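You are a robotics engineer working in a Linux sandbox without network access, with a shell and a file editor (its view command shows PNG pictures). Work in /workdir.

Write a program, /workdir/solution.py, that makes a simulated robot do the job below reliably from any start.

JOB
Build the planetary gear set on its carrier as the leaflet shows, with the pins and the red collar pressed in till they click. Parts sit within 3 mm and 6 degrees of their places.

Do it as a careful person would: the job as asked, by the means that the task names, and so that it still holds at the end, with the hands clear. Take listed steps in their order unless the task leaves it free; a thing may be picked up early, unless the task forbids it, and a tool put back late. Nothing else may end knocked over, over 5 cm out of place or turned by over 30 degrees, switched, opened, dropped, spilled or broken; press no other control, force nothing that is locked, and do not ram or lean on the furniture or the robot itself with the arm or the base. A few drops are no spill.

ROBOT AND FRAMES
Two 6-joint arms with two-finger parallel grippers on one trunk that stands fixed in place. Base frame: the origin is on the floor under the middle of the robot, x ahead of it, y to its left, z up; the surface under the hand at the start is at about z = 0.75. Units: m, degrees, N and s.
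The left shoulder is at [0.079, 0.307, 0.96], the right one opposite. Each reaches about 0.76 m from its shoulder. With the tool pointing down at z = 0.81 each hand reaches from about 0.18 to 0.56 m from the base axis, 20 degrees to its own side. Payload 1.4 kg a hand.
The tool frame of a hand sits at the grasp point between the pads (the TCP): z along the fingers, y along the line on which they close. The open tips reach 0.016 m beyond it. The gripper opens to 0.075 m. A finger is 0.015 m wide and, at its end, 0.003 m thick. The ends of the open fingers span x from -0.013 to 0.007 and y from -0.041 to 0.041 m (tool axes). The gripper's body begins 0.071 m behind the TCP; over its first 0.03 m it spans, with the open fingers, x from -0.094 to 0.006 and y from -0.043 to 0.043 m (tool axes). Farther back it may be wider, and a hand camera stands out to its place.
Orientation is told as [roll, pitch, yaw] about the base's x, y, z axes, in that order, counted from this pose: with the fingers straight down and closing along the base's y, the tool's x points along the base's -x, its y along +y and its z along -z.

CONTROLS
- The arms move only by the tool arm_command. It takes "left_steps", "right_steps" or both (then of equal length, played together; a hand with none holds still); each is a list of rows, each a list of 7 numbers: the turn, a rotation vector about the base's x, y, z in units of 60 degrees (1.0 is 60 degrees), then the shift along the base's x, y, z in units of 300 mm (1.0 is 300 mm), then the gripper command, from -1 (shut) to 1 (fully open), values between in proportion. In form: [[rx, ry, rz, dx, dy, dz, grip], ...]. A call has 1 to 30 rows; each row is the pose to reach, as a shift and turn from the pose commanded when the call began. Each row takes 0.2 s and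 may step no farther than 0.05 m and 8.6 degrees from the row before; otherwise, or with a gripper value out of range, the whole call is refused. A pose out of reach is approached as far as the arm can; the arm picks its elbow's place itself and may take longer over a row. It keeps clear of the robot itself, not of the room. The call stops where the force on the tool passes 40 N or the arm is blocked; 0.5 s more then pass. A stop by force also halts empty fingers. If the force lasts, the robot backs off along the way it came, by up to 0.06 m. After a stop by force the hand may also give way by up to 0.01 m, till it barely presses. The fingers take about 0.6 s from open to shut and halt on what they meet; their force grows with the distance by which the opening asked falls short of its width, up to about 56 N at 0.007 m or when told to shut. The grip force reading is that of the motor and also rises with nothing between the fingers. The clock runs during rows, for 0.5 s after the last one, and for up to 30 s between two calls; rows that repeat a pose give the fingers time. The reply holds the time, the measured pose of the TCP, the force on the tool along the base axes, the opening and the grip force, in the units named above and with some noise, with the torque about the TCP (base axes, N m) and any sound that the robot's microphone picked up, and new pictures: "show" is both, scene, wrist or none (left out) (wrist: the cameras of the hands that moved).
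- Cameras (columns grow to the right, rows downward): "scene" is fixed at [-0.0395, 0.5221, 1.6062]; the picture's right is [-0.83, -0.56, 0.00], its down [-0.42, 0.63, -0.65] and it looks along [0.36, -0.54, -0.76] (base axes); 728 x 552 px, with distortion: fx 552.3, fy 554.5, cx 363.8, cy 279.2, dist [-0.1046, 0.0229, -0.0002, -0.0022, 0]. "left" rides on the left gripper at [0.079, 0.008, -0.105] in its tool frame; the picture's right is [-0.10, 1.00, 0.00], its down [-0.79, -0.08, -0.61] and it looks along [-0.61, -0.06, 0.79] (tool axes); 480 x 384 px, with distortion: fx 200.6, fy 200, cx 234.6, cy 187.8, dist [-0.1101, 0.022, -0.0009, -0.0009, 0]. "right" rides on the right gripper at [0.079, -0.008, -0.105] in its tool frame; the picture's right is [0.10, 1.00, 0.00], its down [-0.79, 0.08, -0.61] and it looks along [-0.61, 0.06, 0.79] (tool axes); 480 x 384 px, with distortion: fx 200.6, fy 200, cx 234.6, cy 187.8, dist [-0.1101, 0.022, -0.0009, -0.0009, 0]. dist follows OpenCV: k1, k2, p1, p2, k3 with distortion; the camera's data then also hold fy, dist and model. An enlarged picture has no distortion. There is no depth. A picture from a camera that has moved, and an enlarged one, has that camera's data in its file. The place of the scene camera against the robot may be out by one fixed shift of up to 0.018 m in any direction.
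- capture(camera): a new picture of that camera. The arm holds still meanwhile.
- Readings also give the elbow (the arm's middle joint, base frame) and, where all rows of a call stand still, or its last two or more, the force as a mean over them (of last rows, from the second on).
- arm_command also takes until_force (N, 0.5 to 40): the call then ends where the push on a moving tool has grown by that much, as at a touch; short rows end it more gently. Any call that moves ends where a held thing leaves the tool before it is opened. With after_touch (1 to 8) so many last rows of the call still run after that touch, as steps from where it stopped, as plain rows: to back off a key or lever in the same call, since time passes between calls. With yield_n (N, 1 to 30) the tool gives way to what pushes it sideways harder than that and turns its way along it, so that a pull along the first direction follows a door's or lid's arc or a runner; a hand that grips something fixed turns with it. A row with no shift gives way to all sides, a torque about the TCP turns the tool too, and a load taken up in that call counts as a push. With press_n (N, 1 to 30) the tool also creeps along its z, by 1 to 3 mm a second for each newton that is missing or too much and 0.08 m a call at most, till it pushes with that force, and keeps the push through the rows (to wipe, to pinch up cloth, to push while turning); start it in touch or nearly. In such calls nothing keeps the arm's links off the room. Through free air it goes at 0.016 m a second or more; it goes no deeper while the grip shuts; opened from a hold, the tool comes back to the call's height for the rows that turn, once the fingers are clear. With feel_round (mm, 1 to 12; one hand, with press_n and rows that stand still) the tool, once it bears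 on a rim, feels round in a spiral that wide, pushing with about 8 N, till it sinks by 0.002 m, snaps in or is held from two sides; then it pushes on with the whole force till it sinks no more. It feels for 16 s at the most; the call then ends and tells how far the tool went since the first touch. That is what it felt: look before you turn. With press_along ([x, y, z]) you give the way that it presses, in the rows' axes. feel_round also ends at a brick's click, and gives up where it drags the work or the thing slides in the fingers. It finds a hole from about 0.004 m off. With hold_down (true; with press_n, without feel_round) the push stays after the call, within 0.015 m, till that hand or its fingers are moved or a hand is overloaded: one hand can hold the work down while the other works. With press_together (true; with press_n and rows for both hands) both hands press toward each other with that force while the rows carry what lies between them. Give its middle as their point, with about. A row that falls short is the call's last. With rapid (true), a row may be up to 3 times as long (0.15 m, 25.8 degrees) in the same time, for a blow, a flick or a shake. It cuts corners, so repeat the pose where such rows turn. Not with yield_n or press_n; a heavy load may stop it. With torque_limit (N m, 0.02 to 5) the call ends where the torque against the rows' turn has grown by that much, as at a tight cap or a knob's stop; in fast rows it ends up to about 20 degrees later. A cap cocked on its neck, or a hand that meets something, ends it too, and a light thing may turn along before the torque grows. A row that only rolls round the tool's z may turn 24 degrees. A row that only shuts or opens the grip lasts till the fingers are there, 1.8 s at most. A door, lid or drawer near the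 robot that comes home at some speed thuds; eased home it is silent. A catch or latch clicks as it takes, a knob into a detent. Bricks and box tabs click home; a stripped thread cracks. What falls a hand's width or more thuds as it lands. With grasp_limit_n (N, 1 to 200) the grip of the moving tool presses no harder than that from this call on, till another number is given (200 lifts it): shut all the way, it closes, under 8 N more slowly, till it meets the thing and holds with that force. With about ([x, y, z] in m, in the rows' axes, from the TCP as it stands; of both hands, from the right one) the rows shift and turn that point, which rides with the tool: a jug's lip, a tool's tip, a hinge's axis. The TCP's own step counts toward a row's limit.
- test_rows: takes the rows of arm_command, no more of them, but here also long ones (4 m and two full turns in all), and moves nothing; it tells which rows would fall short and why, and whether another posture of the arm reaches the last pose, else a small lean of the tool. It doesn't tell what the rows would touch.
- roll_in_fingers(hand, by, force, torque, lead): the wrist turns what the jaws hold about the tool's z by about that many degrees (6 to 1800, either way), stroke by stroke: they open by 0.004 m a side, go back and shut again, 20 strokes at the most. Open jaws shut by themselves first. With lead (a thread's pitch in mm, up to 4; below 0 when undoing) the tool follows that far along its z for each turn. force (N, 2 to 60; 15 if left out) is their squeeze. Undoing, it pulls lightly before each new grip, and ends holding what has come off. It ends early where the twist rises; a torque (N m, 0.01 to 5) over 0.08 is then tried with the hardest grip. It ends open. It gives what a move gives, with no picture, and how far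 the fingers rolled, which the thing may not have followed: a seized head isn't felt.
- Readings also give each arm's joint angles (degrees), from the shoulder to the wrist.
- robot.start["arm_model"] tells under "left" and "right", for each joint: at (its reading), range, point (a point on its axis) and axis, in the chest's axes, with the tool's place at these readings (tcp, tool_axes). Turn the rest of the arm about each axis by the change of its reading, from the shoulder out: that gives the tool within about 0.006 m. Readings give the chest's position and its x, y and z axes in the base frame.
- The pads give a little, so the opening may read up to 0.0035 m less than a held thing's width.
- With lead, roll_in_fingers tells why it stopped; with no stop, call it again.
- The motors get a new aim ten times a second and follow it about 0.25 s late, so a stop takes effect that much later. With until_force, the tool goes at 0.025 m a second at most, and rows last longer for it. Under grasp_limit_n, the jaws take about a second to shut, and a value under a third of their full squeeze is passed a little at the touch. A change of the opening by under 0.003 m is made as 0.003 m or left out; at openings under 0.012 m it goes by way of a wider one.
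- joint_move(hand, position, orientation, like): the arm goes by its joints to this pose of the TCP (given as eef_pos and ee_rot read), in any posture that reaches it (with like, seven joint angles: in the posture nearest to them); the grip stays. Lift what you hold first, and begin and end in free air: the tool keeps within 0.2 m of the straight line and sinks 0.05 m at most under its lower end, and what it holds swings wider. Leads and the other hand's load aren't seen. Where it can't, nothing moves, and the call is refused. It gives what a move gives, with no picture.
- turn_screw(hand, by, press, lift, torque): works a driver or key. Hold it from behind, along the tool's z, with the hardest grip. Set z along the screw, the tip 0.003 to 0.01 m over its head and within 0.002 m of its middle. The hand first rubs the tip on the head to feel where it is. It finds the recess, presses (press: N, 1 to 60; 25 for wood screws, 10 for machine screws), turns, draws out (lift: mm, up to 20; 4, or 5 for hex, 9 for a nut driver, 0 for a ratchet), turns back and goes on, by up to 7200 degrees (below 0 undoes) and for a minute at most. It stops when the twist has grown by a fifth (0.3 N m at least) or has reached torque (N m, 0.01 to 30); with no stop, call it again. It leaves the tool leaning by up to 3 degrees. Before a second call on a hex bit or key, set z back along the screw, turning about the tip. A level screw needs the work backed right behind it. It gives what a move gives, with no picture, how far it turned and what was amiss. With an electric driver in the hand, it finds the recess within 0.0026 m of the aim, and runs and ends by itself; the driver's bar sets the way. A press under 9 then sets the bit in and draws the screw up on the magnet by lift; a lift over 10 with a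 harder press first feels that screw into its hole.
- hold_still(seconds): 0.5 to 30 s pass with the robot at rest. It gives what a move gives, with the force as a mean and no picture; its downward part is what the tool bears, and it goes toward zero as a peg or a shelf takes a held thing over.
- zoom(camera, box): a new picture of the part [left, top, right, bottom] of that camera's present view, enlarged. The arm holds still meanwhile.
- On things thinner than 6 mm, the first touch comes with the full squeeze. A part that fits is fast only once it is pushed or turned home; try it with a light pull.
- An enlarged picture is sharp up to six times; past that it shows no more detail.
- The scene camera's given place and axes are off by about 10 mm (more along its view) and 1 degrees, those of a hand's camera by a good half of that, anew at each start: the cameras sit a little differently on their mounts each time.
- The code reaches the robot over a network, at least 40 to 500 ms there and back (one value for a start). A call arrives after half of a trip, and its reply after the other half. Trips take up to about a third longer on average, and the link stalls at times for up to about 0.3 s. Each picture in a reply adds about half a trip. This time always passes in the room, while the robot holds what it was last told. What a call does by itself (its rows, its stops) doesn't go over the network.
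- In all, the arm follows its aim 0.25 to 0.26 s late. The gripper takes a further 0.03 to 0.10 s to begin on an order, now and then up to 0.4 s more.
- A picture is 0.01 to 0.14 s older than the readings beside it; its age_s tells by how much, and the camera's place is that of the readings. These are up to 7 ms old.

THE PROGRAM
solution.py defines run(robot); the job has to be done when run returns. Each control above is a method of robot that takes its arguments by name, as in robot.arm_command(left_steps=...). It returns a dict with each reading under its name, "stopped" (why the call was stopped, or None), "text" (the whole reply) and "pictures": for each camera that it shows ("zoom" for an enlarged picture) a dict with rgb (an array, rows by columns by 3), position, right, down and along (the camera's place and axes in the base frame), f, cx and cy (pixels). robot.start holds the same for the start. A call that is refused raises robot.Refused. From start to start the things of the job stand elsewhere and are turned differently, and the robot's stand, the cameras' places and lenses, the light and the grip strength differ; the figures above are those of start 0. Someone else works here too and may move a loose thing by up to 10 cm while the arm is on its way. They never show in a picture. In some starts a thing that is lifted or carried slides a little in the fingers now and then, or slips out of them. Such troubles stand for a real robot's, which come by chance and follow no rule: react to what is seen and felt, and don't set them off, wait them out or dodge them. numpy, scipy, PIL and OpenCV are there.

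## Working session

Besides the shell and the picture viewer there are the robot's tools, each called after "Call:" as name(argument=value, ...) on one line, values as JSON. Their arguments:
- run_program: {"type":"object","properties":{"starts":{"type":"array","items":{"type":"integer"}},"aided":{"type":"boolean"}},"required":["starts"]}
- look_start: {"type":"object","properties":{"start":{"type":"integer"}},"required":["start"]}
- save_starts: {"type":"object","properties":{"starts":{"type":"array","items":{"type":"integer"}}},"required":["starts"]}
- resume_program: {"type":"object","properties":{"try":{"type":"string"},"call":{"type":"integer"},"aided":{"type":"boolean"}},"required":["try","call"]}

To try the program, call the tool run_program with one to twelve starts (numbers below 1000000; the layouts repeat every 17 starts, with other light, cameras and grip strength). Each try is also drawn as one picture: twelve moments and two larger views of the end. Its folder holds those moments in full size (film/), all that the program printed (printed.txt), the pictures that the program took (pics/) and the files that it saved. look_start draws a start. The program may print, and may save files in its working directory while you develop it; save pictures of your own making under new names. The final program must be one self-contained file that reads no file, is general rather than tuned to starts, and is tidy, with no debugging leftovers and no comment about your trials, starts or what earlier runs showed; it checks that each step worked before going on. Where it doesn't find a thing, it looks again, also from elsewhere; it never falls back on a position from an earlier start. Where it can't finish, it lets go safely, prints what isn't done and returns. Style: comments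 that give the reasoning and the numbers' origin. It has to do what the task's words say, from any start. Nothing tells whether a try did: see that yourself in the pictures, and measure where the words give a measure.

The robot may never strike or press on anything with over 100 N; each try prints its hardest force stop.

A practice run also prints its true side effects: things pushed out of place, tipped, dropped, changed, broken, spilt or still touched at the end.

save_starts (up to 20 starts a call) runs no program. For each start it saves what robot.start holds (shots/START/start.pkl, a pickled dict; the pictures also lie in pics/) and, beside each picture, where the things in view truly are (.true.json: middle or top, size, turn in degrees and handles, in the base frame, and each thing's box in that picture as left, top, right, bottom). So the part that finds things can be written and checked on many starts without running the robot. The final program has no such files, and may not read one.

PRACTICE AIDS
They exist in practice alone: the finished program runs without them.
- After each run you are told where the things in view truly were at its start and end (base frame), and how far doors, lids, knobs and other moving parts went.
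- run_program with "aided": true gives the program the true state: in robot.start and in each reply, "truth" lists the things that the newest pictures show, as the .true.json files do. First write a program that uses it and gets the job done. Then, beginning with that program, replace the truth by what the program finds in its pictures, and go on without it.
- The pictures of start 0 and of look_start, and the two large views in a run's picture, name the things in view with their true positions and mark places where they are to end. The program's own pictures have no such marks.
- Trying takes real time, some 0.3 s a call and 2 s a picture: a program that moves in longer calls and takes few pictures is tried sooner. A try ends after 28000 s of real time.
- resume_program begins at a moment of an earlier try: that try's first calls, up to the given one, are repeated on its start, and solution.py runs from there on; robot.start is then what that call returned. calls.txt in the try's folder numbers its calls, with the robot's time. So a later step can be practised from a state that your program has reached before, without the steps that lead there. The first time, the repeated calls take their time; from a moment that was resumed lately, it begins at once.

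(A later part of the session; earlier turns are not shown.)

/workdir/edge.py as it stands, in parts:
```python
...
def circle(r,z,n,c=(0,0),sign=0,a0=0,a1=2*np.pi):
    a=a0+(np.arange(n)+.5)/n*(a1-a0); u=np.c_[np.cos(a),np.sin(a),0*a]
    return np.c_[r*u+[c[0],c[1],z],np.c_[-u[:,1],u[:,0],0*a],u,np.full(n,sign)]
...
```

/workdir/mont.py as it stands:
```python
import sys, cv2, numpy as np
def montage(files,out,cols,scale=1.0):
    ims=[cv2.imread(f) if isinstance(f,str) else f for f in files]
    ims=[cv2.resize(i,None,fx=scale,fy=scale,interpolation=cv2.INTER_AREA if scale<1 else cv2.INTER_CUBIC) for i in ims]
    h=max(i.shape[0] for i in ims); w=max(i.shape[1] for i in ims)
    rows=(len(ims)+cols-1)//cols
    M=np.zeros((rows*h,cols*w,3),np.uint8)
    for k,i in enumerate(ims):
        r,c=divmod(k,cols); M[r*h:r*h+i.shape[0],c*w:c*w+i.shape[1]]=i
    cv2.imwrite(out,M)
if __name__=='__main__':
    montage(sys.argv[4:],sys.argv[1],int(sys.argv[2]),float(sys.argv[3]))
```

```bash
cd /workdir; cat > t8.py <<'E'
import pickle,glob,numpy as np
np.set_printoptions(precision=2,suppress=True,linewidth=170)
L=pickle.load(open(glob.glob('runs/009*/log.pkl')[0],'rb'))
X=[];Y=[]
for tag,q,qc,J,w,d,st,tx in L:
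    tau=-J.T@w;print(tag,'dq',np.degrees(qc-q).round(1),'tau',tau,'F',w[:3],'d',(d*1e3).round(1),st or '')
    if tag[0] in'zlr':X.append(qc-q);Y.append(tau)
X=np.array(X);Y=np.array(Y);print([np.polyfit(X[:,j],Y[:,j],1) for j in range(6)])
E
python3 t8.py; ls runs/009*/pics/*png; cp runs/009*/pics/*zoom.png v/a.png
```

```text
free dq [-0.1  0.8 -1.6  1.4 -0.2 -0. ] tau [ 0.12  0.07 -0.34 -0.31 -0.06  0.05] F [-1.6 -0.3  0.6] d [-1.4  0.7  0.1] 
z0.775 dq [-0.1  0.3 -0.3  0.3 -0.2 -0.1] tau [ 0.02  0.33  0.29  0.14 -0.03 -0.01] F [0.4 0.  0.5] d [0.8 0.  1.9] 
z0.770 dq [-0.1  0.2 -0.1  0.1 -0.2 -0.1] tau [-0.37  0.51 -0.16 -0.31  0.1  -0.01] F [-1.9  0.7  1.7] d [0.5 0.  1.5] 
z0.765 dq [-0.1  0.7  0.2 -0.7 -0.2 -0.1] tau [-0.21  1.17  0.37 -0.13  0.07 -0.01] F [-1.2  0.4  2.9] d [0.6 0.  6.2] 
z0.760 dq [-0.1  1.3  0.2 -1.2 -0.2 -0.1] tau [-0.27  2.18  0.71 -0.23  0.09 -0.02] F [-2.2  0.5  5.4] d [ 0.7  0.2 10.6] 
z0.755 dq [-0.1  1.8  0.3 -1.9 -0.2 -0.1] tau [ 0.12  2.66  1.01 -0.17 -0.05 -0.  ] F [-2.  -0.2  6.4] d [ 0.7  0.2 15.3] 
z0.750 dq [-0.1  2.4  0.4 -2.6 -0.3 -0.1] tau [ 0.06  3.58  1.32 -0.24 -0.03  0.  ] F [-3.  -0.1  8.6] d [ 0.6  0.5 20.2] 
z0.745 dq [-0.1  3.   0.5 -3.2 -0.3 -0.1] tau [-0.2   4.5   1.66 -0.29  0.04 -0.02] F [-3.7  0.4 10.8] d [ 0.6  0.4 24.8] 
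z0.740 dq [-0.1  3.4  0.8 -4.  -0.1 -0.1] tau [ 0.11  4.6   1.24 -0.71 -0.05  0.01] F [-5.6 -0.2 11.8] d [ 0.7  0.3 28.9] 
z0.735 dq [-0.1  4.1  0.7 -4.5 -0.1 -0.1] tau [ 0.11  4.68  0.84 -1.09 -0.04  0.  ] F [-7.4 -0.2 12.7] d [ 0.7  0.5 33.5] 
z0.730 dq [-0.1  4.6  0.9 -5.3 -0.1 -0.1] tau [-0.29  5.86  1.53 -0.93  0.08 -0.04] F [-7.4  0.6 15.1] d [ 0.8  0.4 38.1] 
z0.725 dq [-0.1  5.2  0.9 -5.9 -0.1 -0.1] tau [-0.59  6.58  1.77 -1.01  0.18 -0.08] F [-8.   1.2 16.9] d [ 0.9  0.3 42.7] 
z0.720 dq [-0.1  5.8  0.9 -6.5 -0.1 -0.1] tau [ 0.33  6.98  1.79 -1.16 -0.09  0.04] F [-8.8 -0.7 18.1] d [ 0.9  0.3 47.3] 
lat dq [ 0.2  4.1  0.7 -4.6  0.   0.2] tau [ 0.16  6.12  2.37 -0.33 -0.06  0.05] F [-4.5 -0.4 14.6] d [ 0.8 -1.6 34. ] 
lat dq [ 0.3  4.1  0.7 -4.5 -0.3  0.4] tau [ 0.63  5.78  2.02 -0.48 -0.22  0.07] F [-5.2 -1.3 14.1] d [ 0.8 -4.2 33.8] 
lat dq [-0.5  4.1  0.7 -4.7  0.1 -0.4] tau [-0.41  5.12  1.34 -0.82  0.13 -0.09] F [-6.4  0.9 13.2] d [ 0.5  5.4 33.8] 
lat dq [ 0.   4.3  0.4 -5.1  0.4  0.1] tau [-0.14  5.75  1.59 -0.86  0.06  0.01] F [-6.9  0.2 14.6] d [-2.9  0.7 33.4] 
lat dq [ 0.   3.7  1.4 -4.1  0.4  0.1] tau [-0.11  5.94  1.93 -0.6   0.06 -0.07] F [-5.9  0.3 14.8] d [ 5.6  0.6 33.7] 
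rot dq [-0.1  4.2  0.5 -4.3 -0.3  0.4] tau [-0.24  5.2   1.19 -0.94  0.12 -0.03] F [-7.3  0.5 13.6] d [ 0.7 -0.4 33.6] 
rot dq [ 0.1  4.   0.9 -4.8  0.7 -0.4] tau [-0.05  4.92  1.47 -0.68 -0.01  0.04] F [-5.3  0.  12.5] d [ 0.6  1.6 33.7] 
rot dq [-0.2  4.   0.5 -3.9 -0.6 -0. ] tau [-0.27  5.07  1.28 -0.99  0.07 -0.01] F [-6.4  0.5 13.1] d [ 1.3  0.3 33.2] 
rot dq [-0.1  4.1  1.2 -5.5 -0.3 -0. ] tau [-0.16  6.59  1.81 -0.84 -0.01  0.03] F [-8.   0.3 17. ] d [ 0.3  0.2 34.1] 
rot dq [-0.2  4.1  0.7 -4.5 -0.6 -0.6] tau [ 0.14  4.71  0.99 -0.98 -0.07 -0.03] F [-6.8 -0.2 12.6] d [ 0.8  0.4 33.6] 
rot dq [-0.   3.8  1.3 -5.1  0.5  0.3] tau [-0.22  5.96  2.05 -0.56  0.07  0.05] F [-5.4  0.3 14.6] d [ 1.1  1.4 33.7] 
free dq [-0.2 -0.8  0.2 -0.5 -0.3 -0.2] tau [ 0.22 -0.47 -0.71 -0.43 -0.06 -0.01] F [-1.8 -0.4 -0.4] d [-3.2  1.  -6.4] 
until8 dq [-0.1  3.7  1.1 -4.6 -0.3 -0.1] tau [ 0.16  0.75  0.42  0.06 -0.06  0.  ] F [ 0.  -0.3  1.6] d [ 1.2  0.5 31.9] stopped in row 11 (right hand): the force on the tool changed by as much as was asked; the commanded pose now lies on the row's line, as far along as the tool got
up dq [ 0.1  0.  -1.7  1.1  0.   0.1] tau [ 0.19 -0.36 -0.43 -0.22 -0.07 -0.02] F [-0.9 -0.3 -0.5] d [-4.9 -0.6 -7. ] 
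down dq [ 0.1  0.6 -0.9  0.2  0.1  0.1] tau [-0.23 -0.14 -0.63 -0.5   0.08  0.01] F [-2.3  0.4  0.4] d [-2.4 -1.1  1.3] 
free dq [ 0.1  0.5  0.5 -0.6  0.3  0.1] tau [-0.41  0.51  0.33  0.16  0.11 -0.07] F [-0.1  0.8  1. ] d [ 2.2 -0.2  5.8] 
cam dq [-0.1  2.3 -0.7 -0.7  0.1  0.2] tau [ 0.26 -0.33 -0.32 -0.14 -0.08  0.06] F [-0.5 -0.5 -0.5] d [ 1.5  0.7 15. ] stopped in row 17 (right hand): the force on the tool changed by as much as was asked; the commanded pose now lies on the row's line, as far along as the tool got
[array([53.79, -0.01]), array([69.94,  0.43]), array([67.45,  0.58]), array([ 9.01, -0.03]), array([2.61, 0.02]), array([ 3.66, -0.  ])]
runs/009_start4/pics/000_left.png
runs/009_start4/pics/000_right.png
runs/009_start4/pics/000_scene.png
runs/009_start4/pics/039_right.png
runs/009_start4/pics/039_scene.png
runs/009_start4/pics/040_zoom.png
```

View /workdir/v/a.png

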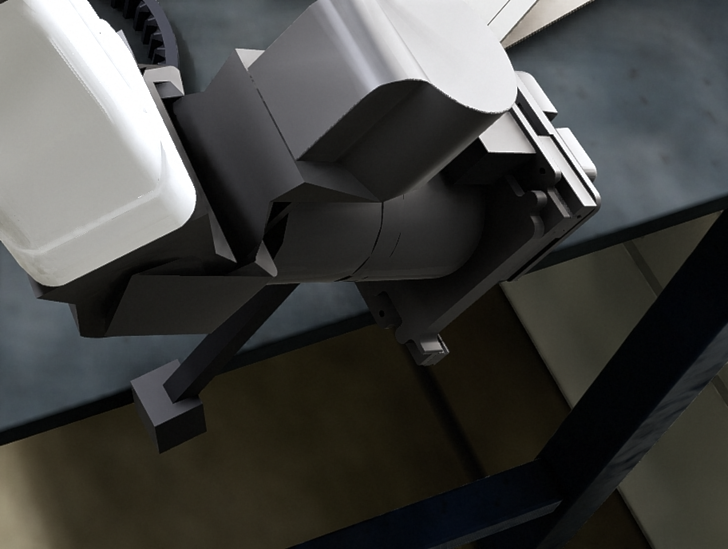

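```bash
cd /workdir
python3 - <<'E'
import cv2,numpy as np,pickle
from mont import montage
ims=[]
for s in (1,2,6,9):
    d=pickle.load(open(f'shots/{s}/start.pkl','rb'));P=d['pictures']['scene'];im=(255*(P['rgb'][...,::-1]/255.)**.7).astype(np.uint8).copy()
    R=np.array([P['right'],P['down'],P['along']]);K=np.array([[P['f'],0,P['cx']],[0,P['fy'],P['cy']],[0,0,1]])
    for z,col in((0.85,(0,0,255)),):
        X=np.array([[x,y,z] for x in(-.1,.16) for y in np.linspace(-.42,.42,30)]+[[x,y,z] for y in(-.42,.42) for x in np.linspace(-.1,.16,10)])
        u=cv2.projectPoints((X-P['position'])@R.T,np.zeros(3),np.zeros(3),K,P['dist'])[0][:,0]
        for a in u:cv2.circle(im,tuple(a.astype(int).tolist()),1,col,-1)
    ims.append(im)
montage(ims,'v/a.png',2)
E
```

```text
(no output)
```

View /workdir/v/a.png

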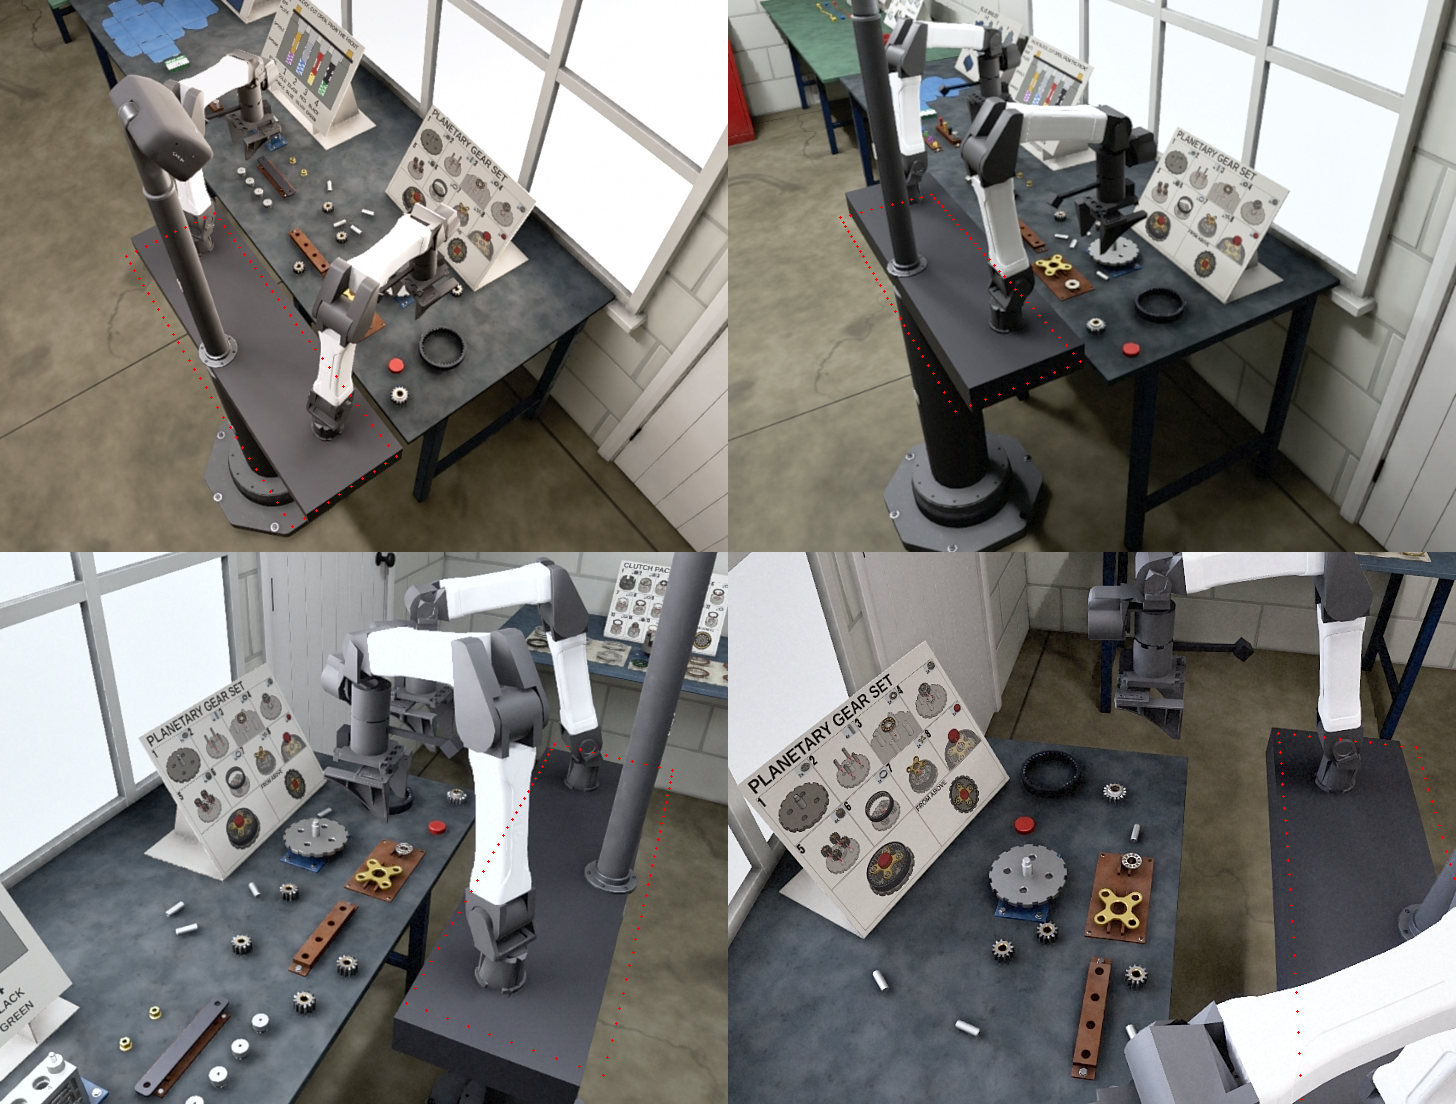

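```bash
cd /workdir && ls && cat kin.py dev.py
```

```text
__pycache__
dev.py
edge.py
fits.pkl
kin.py
mont.py
pics
plot.py
reach.py
runs
shots
solution.py
start0
t1.py
t2.py
t3.py
t4.py
t5.py
t6.py
t7.py
t8.py
v
import numpy as np
from scipy.spatial.transform import Rotation as Rot
R0=np.diag([-1.,1,-1])
def rv(v): return Rot.from_rotvec(v).as_matrix()
def vr(R): return Rot.from_matrix(R).as_rotvec()
def rpy2R(a): return Rot.from_euler('xyz',a,degrees=True).as_matrix()@R0
def R2rpy(R): return Rot.from_matrix(R@R0.T).as_euler('xyz',degrees=True)
class Chain:
    def __init__(s,start,side):
        m=start['arm_model'][side]; k=[0,1,3,4,5,6]
        c=np.array(start['chest position'])
        s.q0=np.radians(np.array(m['at'])[k]); s.lim=np.radians(np.array(m['range'])[k])
        s.pt=np.array(m['point'])[k]+c; s.ax=np.array(m['axis'])[k]; s.ax/=np.linalg.norm(s.ax,axis=1)[:,None]
        s.p0=np.array(m['tcp'])+c
        U,_,V=np.linalg.svd(np.array(m['tool_axes'])); s.Rt=(U@V)
        Rm=rpy2R(start[side+'_ee_rot'])
        if np.linalg.norm(s.Rt.T-Rm)<np.linalg.norm(s.Rt-Rm): s.Rt=s.Rt.T
    def fk(s,q,jac=False):
        R=np.eye(3); t=np.zeros(3); P=[];A=[]
        for i in range(6):
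            P.append(R@s.pt[i]+t); A.append(R@s.ax[i])
            r=rv(s.ax[i]*(q[i]-s.q0[i]))
            t=R@(s.pt[i]-r@s.pt[i])+t; R=R@r
        p=R@s.p0+t; Rt=R@s.Rt
        if not jac: return p,Rt
        P=np.array(P);A=np.array(A)
        return p,Rt,np.vstack([np.cross(A,p-P).T,A.T]),P,A
    def ik(s,p,R,q,n=40):
        q=np.array(q,float)
        for _ in range(n):
            a,B,J,_,_=s.fk(q,True)
            e=np.r_[p-a,0.2*vr(R@B.T)]
            if np.linalg.norm(e)<1e-6:break
            J[3:]*=0.2
            d=np.linalg.solve(J.T@J+1e-6*np.eye(6),J.T@e)
            q=np.clip(q+d*min(1,0.4/abs(d).max()),s.lim[:,0],s.lim[:,1])
        return q,np.linalg.norm(e)
import numpy as np, pickle, cv2
from kin import *
np.set_printoptions(precision=4,suppress=True,linewidth=170)
def camR(p): return np.array([p['right'],p['down'],p['along']],float).T
class Arm:
    def __init__(s,robot,h,start=None):
        s.r=robot;s.h=h; st=start or robot.start
        s.C=Chain(st,h); s.p=np.array(st[h+'_eef_pos']); s.R=rpy2R(st[h+'_ee_rot']); s.g=1; s.q=s.C.q0.copy()
        pic=st['pictures'][h]; s.pic0=pic
        s.camp=s.R.T@(pic['position']-s.p); s.camR=s.R.T@camR(pic); s.log=[]; s.last=st
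    def move(s,p,R,g=None,hold=1,step=0.04,**kw):
        g=s.g if g is None else g; s.g=g
        d=np.array(p)-s.p; w=vr(R@s.R.T)
        n=int(max(1,np.ceil(np.linalg.norm(d)/step),np.ceil(np.linalg.norm(w)/(0.13*step/0.04))))
        if n>29-hold:
            s.move(s.p+d/2,rv(w/2)@s.R,g,0,step); return s.move(p,R,g,hold,step,**kw)
        rows=[[float(x) for x in np.r_[w*k/n/np.radians(60),d*k/n/0.3,g]] for k in range(1,n+1)]
        rows+=[rows[-1]]*hold
        r=s.r.arm_command(**{s.h+'_steps':rows},**kw)
        s.p=np.array(p,float); s.R=R; s.last=r
        if r['stopped']: print('STOP',r['stopped'])
        return r
    def meas(s): return np.array(s.last[s.h+'_eef_pos']),rpy2R(s.last[s.h+'_ee_rot'])
    def tcp_for(s,T,R,d,up=0.4):
        v=np.array([0,-up,1.]);v/=np.linalg.norm(v)
        return np.array(T)-R@(s.camp+s.camR@v*d)
    def reach(s,p,R):
        q,e=s.C.ik(p,R,s.q,60)
        return e<1e-4 and (q-s.C.lim[:,0]).min()>0.04 and (s.C.lim[:,1]-q).min()>0.04 and q[2]>np.radians(25)
    def zoom(s,T,rad,tag=''):
        p,R=s.meas(); c=(R@s.camR).T@(np.array(T)-p-R@s.camp); P=s.pic0
        u=cv2.projectPoints(c[None],np.zeros(3),np.zeros(3),np.array([[P['f'],0,P['cx']],[0,P['fy'],P['cy']],[0,0,1]]),P['dist'])[0].ravel()
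        w=P['f']*rad/c[2]
        box=[max(0,u[0]-1.25*w),max(0,u[1]-w),min(480,u[0]+1.25*w),min(384,u[1]+w)]
        z=s.r.zoom(camera=s.h,box=[int(b) for b in box])['pictures']['zoom']
        s.log.append(dict(tag=tag,h=s.h,cmd=(s.p.copy(),s.R.copy()),read={k:v for k,v in s.last.items() if k not in('pictures','truth','text')},pic=z,box=box))
        return z
```

```bash
cd /workdir && cat edge.py t2.py t4.py mont.py plot.py; cat solution.py
```

```text
import numpy as np, cv2
from kin import rv,vr
class View:
    def __init__(s,p):
        s.rgb=p['rgb']; g=s.rgb.astype(np.float32).mean(2); s.g=cv2.GaussianBlur(g,(0,0),0.7)
        s.f=p['f'];s.fy=p.get('fy',p['f']);s.cx=p['cx'];s.cy=p['cy'];s.k=p.get('dist',None)
        R=np.array([p['right'],p['down'],p['along']],float).T; U,_,V=np.linalg.svd(R); s.R=U@V; s.p=np.array(p['position'],float)
        s.h,s.w=g.shape
    def px(s,C):
        x=C[...,0]/C[...,2];y=C[...,1]/C[...,2]
        if s.k is not None:
            k1,k2,p1,p2,k3=s.k; r=x*x+y*y; d=1+r*(k1+r*(k2+r*k3))
            x,y=x*d+2*p1*x*y+p2*(r+2*x*x),y*d+p1*(r+2*y*y)+2*p2*x*y
        return np.stack([s.f*x+s.cx,s.fy*y+s.cy],-1)
def circle(r,z,n,c=(0,0),sign=0,a0=0,a1=2*np.pi):
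    a=a0+(np.arange(n)+.5)/n*(a1-a0); u=np.c_[np.cos(a),np.sin(a),0*a]
    return np.c_[r*u+[c[0],c[1],z],np.c_[-u[:,1],u[:,0],0*a],u,np.full(n,sign)]
def line(A,B,n,N,sign=0):
    A=np.array(A,float);B=np.array(B,float);t=(np.arange(n)[:,None]+.5)/n;d=(B-A)/np.linalg.norm(B-A)
    return np.c_[A+t*(B-A),np.tile(np.r_[d,N,sign],(n,1))]
def sides(r,z0,z1,n,eye,c=(0,0),sign=0):
    e=eye[:2]-c;d=np.linalg.norm(e);b=np.arctan2(e[1],e[0]);w=np.arccos(min(1,r/d));o=[]
    for a in(b-w,b+w):
        u=np.array([np.cos(a),np.sin(a),0]);p=r*u+[c[0],c[1],0];o.append(line(p+[0,0,z0],p+[0,0,z1],n,u,sign))
    return np.vstack(o)
def hidden(P,eye,r,z0,z1,c=(0,0)):
    d=eye-P; o=P[:,:2]-c
    ta=(z0-P[:,2])/d[:,2];tb=(z1-P[:,2])/d[:,2]
    lo=np.clip(np.minimum(ta,tb),0,1);hi=np.clip(np.maximum(ta,tb),0,1)
    t=np.clip(-(o*d[:,:2]).sum(1)/(d[:,:2]**2).sum(1),lo,hi)
    return (hi>lo)&(np.linalg.norm(o+t[:,None]*d[:,:2],axis=1)<r)
def match(v,E,R,t,L,img=None):
    C=E[:,:3]@R.T+t; u=v.px(C); T=v.px(C+1e-4*E[:,3:6]@R.T)-u; T/=np.linalg.norm(T,axis=1)[:,None]+1e-12
    n=np.c_[T[:,1],-T[:,0]]; N=v.px(C+1e-4*E[:,6:9]@R.T)-u; n*=np.where((n*N).sum(1)<0,-1,1)[:,None]
    s=np.arange(-L-1,L+1.01,0.5); g=v.g if img is None else img
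    I=0
    for k in(-1,0,1):
        S=(u+k*T)[:,None]+s[None,:,None]*n[:,None]; I=I+cv2.remap(g,S[...,0].astype('f'),S[...,1].astype('f'),cv2.INTER_LINEAR,borderMode=cv2.BORDER_REPLICATE)/3
    G=(I[:,:-2]-I[:,2:]); s=s[1:-1]
    G=np.where(E[:,9:10]==0,abs(G),G*E[:,9:10])
    pk=(G[:,1:-1]>=G[:,:-2])&(G[:,1:-1]>G[:,2:])
    sc=np.where(pk,np.sqrt(np.maximum(G[:,1:-1],0))*np.exp(-0.5*(s[1:-1]/(0.8*L))**2),0); j=sc.argmax(1)+1; i=np.arange(len(j))
    a,b,c=G[i,j-1],G[i,j],G[i,j+1]; off=s[j]+0.25*(a-c)/np.minimum(a-2*b+c,-1e-6)
    ok=(sc.max(1)>np.sqrt(3))&(u[:,0]>2)&(u[:,1]>2)&(u[:,0]<v.w-3)&(u[:,1]<v.h-3)
    return u+off[:,None]*n,n,np.where(ok,np.minimum(1,b/15),0),off
def fit(v,model,R,t,Ls=(12,8,5,3,2,2)):
    for L in Ls:
        E=model(-R.T@t); q,n,w,off=match(v,E,R,t,L)
        for _ in range(4):
            X=E[:,:3]@R.T; C=X+t; u=v.px(C); r=((q-u)*n).sum(1)
            Jt=np.stack([((v.px(C+1e-5*e)-u)*n).sum(1)/1e-5 for e in np.eye(3)],1)
            J=np.c_[Jt,np.cross(X,Jt)]; W=w/(1+(r/(0.2*L))**2)
            d=np.linalg.solve((J.T*W)@J+1e-3*np.eye(6),(J.T*W)@r); t=t+d[:3];R=rv(d[3:])@R
    return R,t,(E,q,n,w,r)
def draw(v,E,R,t,s=2,col=(0,0,255),im=None):
    if im is None: im=cv2.resize(v.rgb[...,::-1],None,fx=s,fy=s,interpolation=cv2.INTER_CUBIC)
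    for u in (v.px(E[:,:3]@R.T+t)+.5)*s-.5: cv2.circle(im,(int(u[0]*16),int(u[1]*16)),16,col,-1,cv2.LINE_AA,4)
    return im
import pickle,cv2,numpy as np,glob
from edge import *
from mont import montage
from scipy.optimize import least_squares
par=np.array([0.0636,0.060,4.47,0.007,0.0045,0.0352,0.008,0.006])
def carrier(eye,p=None,vis=None):
    Ro,Rn,na,rh,rt,ht,rp,rs=par if p is None else p; na=np.radians(na); E=[]
    for k in range(16):
        a=k*np.pi/8
        E+=[circle(Ro,0,5,sign=1,a0=a+na+.01,a1=a+np.pi/8-na-.01),circle(Rn,0,3,sign=1,a0=a-na+.015,a1=a+na-.015)]
        for s in(-1,1):
            u=np.array([np.cos(a+s*na),np.sin(a+s*na),0]);E.append(line(u*(Rn+.0006),u*(Ro-.0006),2,s*np.array([u[1],-u[0],0]),1))
    for k in range(4): E.append(circle(rh,0,20,c=0.035*np.array([np.cos(k*np.pi/2),np.sin(k*np.pi/2)]),sign=-1))
    E=np.vstack(E)
    if vis is None: vis=~hidden(E[:,:3],eye,.009,0.0005,.036)
    carrier.vis=vis
    return np.vstack([E[vis],circle(rt,ht,24,sign=1),sides(rp,.003,.022,10,eye),sides(rs,.028,.033,3,eye)])
def coarse(v,model,R,t,rad):
    gx=cv2.GaussianBlur(cv2.Sobel(v.g,5,1,0),(0,0),2);gy=cv2.GaussianBlur(cv2.Sobel(v.g,5,0,1),(0,0),2)
    m=np.hypot(gx,gy)+40; gx/=m;gy/=m;best=(-1,)
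    for sc in(.94,.97,1,1.03,1.06):
      for yaw in(-.09,-.045,0,.045,.09):
        R2=R@rv([0,0,yaw]);E=model(-R2.T@t*sc);E=E[E[:,9]!=0];C=E[:,:3]@R2.T+t*sc;u=v.px(C);T=v.px(C+1e-4*E[:,3:6]@R2.T)-u;T/=np.linalg.norm(T,axis=1)[:,None]
        n=np.c_[T[:,1],-T[:,0]];n*=(np.sign((n*(v.px(C+1e-4*E[:,6:9]@R2.T)-u)).sum(1))*E[:,9])[:,None]
        d=np.arange(-rad,rad+1,2);X=np.clip(u[:,0].round().astype(int)[:,None,None]+d[None,None],0,v.w-1);Y=np.clip(u[:,1].round().astype(int)[:,None,None]+d[None,:,None],0,v.h-1)
        S=-(gx[Y,X]*n[:,0,None,None]+gy[Y,X]*n[:,1,None,None]).mean(0);j,i=np.unravel_index(S.argmax(),S.shape)
        if S.max()>best[0]:best=(S.max(),R2,t*sc,d[i],d[j])
    _,R,t,dx,dy=best; t2=t+np.array([dx,dy,0])*t[2]/v.f
    w=np.cross(t,t2)/np.linalg.norm(t)/np.linalg.norm(t2)
    return rv(w*.7)@R,t2
if __name__=='__main__':
  all=[];ims=[]
  for f in sorted(glob.glob('runs/005*/log.pkl')):
    D=pickle.load(open(f,'rb'))
    for l in D['log']:
        v=View(l['pic']);c=np.r_[D['c'][:2],0.782];R=v.R.T;t=R@(c-v.p)
        R,t=coarse(v,carrier,R,t,70);R,t,info=fit(v,carrier,R,t,(6,4,3,2,2));all.append([v,R,t,info,l,f])
  for it in range(3):
    H=0;b=0
    for a in all:
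        v,R,t=a[:3];R,t,(E,q,n,w,r)=fit(v,carrier,R,t,(4,3,2));a[1:4]=R,t,(E,q,n,w,r);vis=carrier.vis;eye=-R.T@t
        E=carrier(eye,par,vis);u=v.px(E[:,:3]@R.T+t);X=E[:,:3]@R.T;C=X+t
        Jt=np.stack([((v.px(C+1e-5*e)-u)*n).sum(1)/1e-5 for e in np.eye(3)],1);J=np.c_[Jt,np.cross(X,Jt)]
        Jp=np.stack([((v.px(carrier(eye,par+1e-6*e,vis)[:,:3]@R.T+t)-u)*n).sum(1)/1e-6 for e in np.eye(len(par))],1)
        W=w/(1+(r/.7)**2);K=np.linalg.solve((J.T*W)@J,(J.T*W)@Jp);Jp=Jp-J@K;H=H+(Jp.T*W)@Jp;b=b+(Jp.T*W)@r
    par+=np.linalg.solve(H,b);print(par.round(5),np.mean([np.median(abs(a[3][4])) for a in all]))
  print([round(float(np.mean((abs(a[3][4])<.7)&(a[3][3]>0))),2) for a in all])
  montage([draw(a[0],a[3][0],a[1],a[2]) for a in all[2::11]][:6],'v/a.png',3,0.7)
  pickle.dump([(a[1],a[2],a[4],a[5]) for a in all],open('fits.pkl','wb'))
import pickle,numpy as np,sys
from dev import *
from scipy.optimize import least_squares
F=pickle.load(open('fits.pkl','rb'))
sets=[]
for f in sorted(set(x[3] for x in F)):
  D=pickle.load(open(f,'rb'));c=np.r_[D['c'][:2],0.782]
  for h in('left','right'):
    A=Arm(None,h,D['start']);rows=[];prev=None
    for R,t,l,g in F:
        if g!=f or l['h']!=h:continue
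        Rc=R.T;pc=c-Rc@t; Rr=camR(l['pic']);pr=l['pic']['position']
        p=np.array(l['read'][h+'_eef_pos']);Rt=rpy2R(l['read'][h+'_ee_rot'])
        q0=np.radians(np.array(l['read'][h+'_joint angles'])[[0,1,3,4,5,6]]);q,e=A.C.ik(p,Rt,q0);qc,_=A.C.ik(*l['cmd'],q0)
        rows.append((q,pc,Rc,pr,Rr,qc))
    sets.append((f,h,A,c,rows))
def model(name,A,q,qc,x):
    p0,R0_=A.C.fk(q)
    if name=='joint+shift': p1,R1=A.C.fk(q+x[:6]);return p1+x[6:9]*.2,R1
    if name=='rotTCP': p1,R1=A.C.fk(q+x[:6]);return p0+x[6:9]*.2,R1
    if name=='rotTCPbase': return p0+x[6:9]*.2,rv(x[:3])@R0_
    if name=='rotTCPyaw': Y=rv(A.C.ax[0]*q[0]);return p0+Y@x[6:9]*.2,rv(Y@x[:3])@R0_
    if name=='joint+fric': p1,R1=A.C.fk(q+x[:6]+x[9:15]*(q-qc)*20);return p1+x[6:9]*.2,R1
    if name=='rotTCP+fric': p1,R1=A.C.fk(q+x[9:15]*(q-qc)*20);return p1+x[6:9]*.2,A.C.fk(q+x[:6]+x[9:15]*(q-qc)*20)[1]
for name in ('joint+shift','rotTCP','rotTCPbase','rotTCPyaw','joint+fric','rotTCP+fric'):
  print(name)
  for f,h,A,c,rows in sets:
    def res(x,reg=True):
        o=[]
        for q,pc,Rc,pr,Rr,qc in rows:
            p0,R0_=A.C.fk(q);p1,R1=model(name,A,q,qc,x[6:]);cp=R0_.T@(pr-p0)+x[:3];cR=rv(x[3:6])@R0_.T@Rr
            Rm=R1@cR;pm=p1+R1@cp
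            o+=list((Rm.T@(c-pm)-Rc.T@(c-pc))*1000)+list(np.degrees(vr(Rc@Rm.T))*3)
        return np.r_[o,x[6:]/0.04*.3,x[:3]/.005*.3,x[3:6]/.01*.3] if reg else np.array(o).reshape(-1,6)
    x=least_squares(res,np.zeros(21)).x;r=res(x,False)
    print('  dq',np.degrees(x[6:12]).round(1),'sh',(x[12:15]*200).round(1),'cam',(x[:3]*1e3).round(1),np.degrees(x[3:6]).round(1),'rms',r[:,:3].std(0).round(2),(r[:,3:].std(0)/3).round(2),(x[15:]*20).round(2) if 'fric' in name else '')
import sys, cv2, numpy as np
def montage(files,out,cols,scale=1.0):
    ims=[cv2.imread(f) if isinstance(f,str) else f for f in files]
    ims=[cv2.resize(i,None,fx=scale,fy=scale,interpolation=cv2.INTER_AREA if scale<1 else cv2.INTER_CUBIC) for i in ims]
    h=max(i.shape[0] for i in ims); w=max(i.shape[1] for i in ims)
    rows=(len(ims)+cols-1)//cols
    M=np.zeros((rows*h,cols*w,3),np.uint8)
    for k,i in enumerate(ims):
        r,c=divmod(k,cols); M[r*h:r*h+i.shape[0],c*w:c*w+i.shape[1]]=i
    cv2.imwrite(out,M)
if __name__=='__main__':
    montage(sys.argv[4:],sys.argv[1],int(sys.argv[2]),float(sys.argv[3]))
import cv2,numpy as np
def plot(series,w=500,h=330,title=''):
    im=np.full((h,w,3),255,np.uint8);X=np.concatenate([s[0] for s in series]);Y=np.concatenate([s[1] for s in series])
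    x0,x1,y0,y1=X.min(),X.max()+1e-9,Y.min(),Y.max()+1e-9
    f=lambda x,y:(int(45+(x-x0)/(x1-x0)*(w-55)),int(h-20-(y-y0)/(y1-y0)*(h-40)))
    for y in np.linspace(y0,y1,6): cv2.line(im,f(x0,y),f(x1,y),(220,)*3);cv2.putText(im,'%.2f'%y,(0,f(x0,y)[1]+4),0,.38,0)
    for x in np.linspace(x0,x1,6): cv2.putText(im,'%.1f'%x,(f(x,y0)[0]-12,h-4),0,.38,0)
    for s,c in zip(series,[(255,0,0),(0,0,255),(0,150,0),(0,150,200),(200,0,200),(0,0,0)]*5):
        P=[f(x,y) for x,y in zip(s[0],s[1])]
        if len(s)<3:cv2.polylines(im,[np.array(P)],False,c,1,16)
        for p in P:cv2.circle(im,p,2,c,-1)
    cv2.putText(im,title,(50,14),0,.5,0);return im
import sys; sys.path.insert(0,'/workdir')
from dev import *
def run(robot):
    L=Arm(robot,'left');R=Arm(robot,'right');log=[]
    def rec(A,tag):
        r=A.last;h=A.h;q0=np.radians(np.array(r[h+'_joint angles'])[[0,1,3,4,5,6]])
        q,_=A.C.ik(*A.meas(),q0);qc,_=A.C.ik(A.p,A.R,q0)
        log.append((tag,q,qc,A.C.fk(q,True)[2],np.r_[r[h+'_ft_force'],r[h+'_torque']],A.meas()[0]-A.p,r['stopped'],r['text'] if r['stopped'] else ''))
    Rm=rpy2R([0,-25,0]);p=np.array([0.57,-0.3,0.80])
    R.move([0.4,-0.3,0.95],Rm,-1);R.move(p,Rm);rec(R,'free')
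    for z in np.arange(0.775,0.72,-0.005):
        R.move([p[0],p[1],z],Rm);rec(R,'z%.3f'%z)
    for d in([0,.004,0],[0,.008,0],[0,-.006,0],[.004,0,0],[-.005,0,0]):
        R.move(np.array([p[0],p[1],0.735])+d,Rm);rec(R,'lat')
    for a in([3,0,0],[-3,0,0],[0,3,0],[0,-3,0],[0,0,3],[0,0,-3]):
        R.move([p[0],p[1],0.735],rv(np.radians(a))@Rm);rec(R,'rot')
    R.move(p,Rm);rec(R,'free')
    R.move(p-[0,0,.06],Rm,step=.005,until_force=8);rec(R,'until8')
    R.p,R.R=R.meas();R.move(R.p+[0,0,.04],R.R);rec(R,'up');R.move(R.p-[0,0,.01],R.R);rec(R,'down')
    Rm=rpy2R([0,-62,0]);p=np.array([0.62,-0.3,0.84])
    R.move(R.p+[0,0,.05],R.R);R.move(p,Rm);rec(R,'free')
    R.move(p-[0,0,.08],Rm,step=.005,until_force=6,show='both');rec(R,'cam');print(R.meas()[0],R2rpy(R.meas()[1]),R.last['right_torque'],R.last['right_ft_force'])
    P=robot.start['pictures']['scene'];c=camR(P).T@(R.meas()[0]+R.meas()[1]@R.camp*.7-P['position']);u=c[:2]/c[2]*P['f']+[P['cx'],P['cy']]
    robot.zoom(camera='scene',box=[int(u[0]-120),int(u[1]-110),int(u[0]+120),int(min(552,u[1]+70))])
    R.p,R.R=R.meas();R.move(R.p+[0,0,.1],R.R)
    pickle.dump(log,open('log.pkl','wb'))
```

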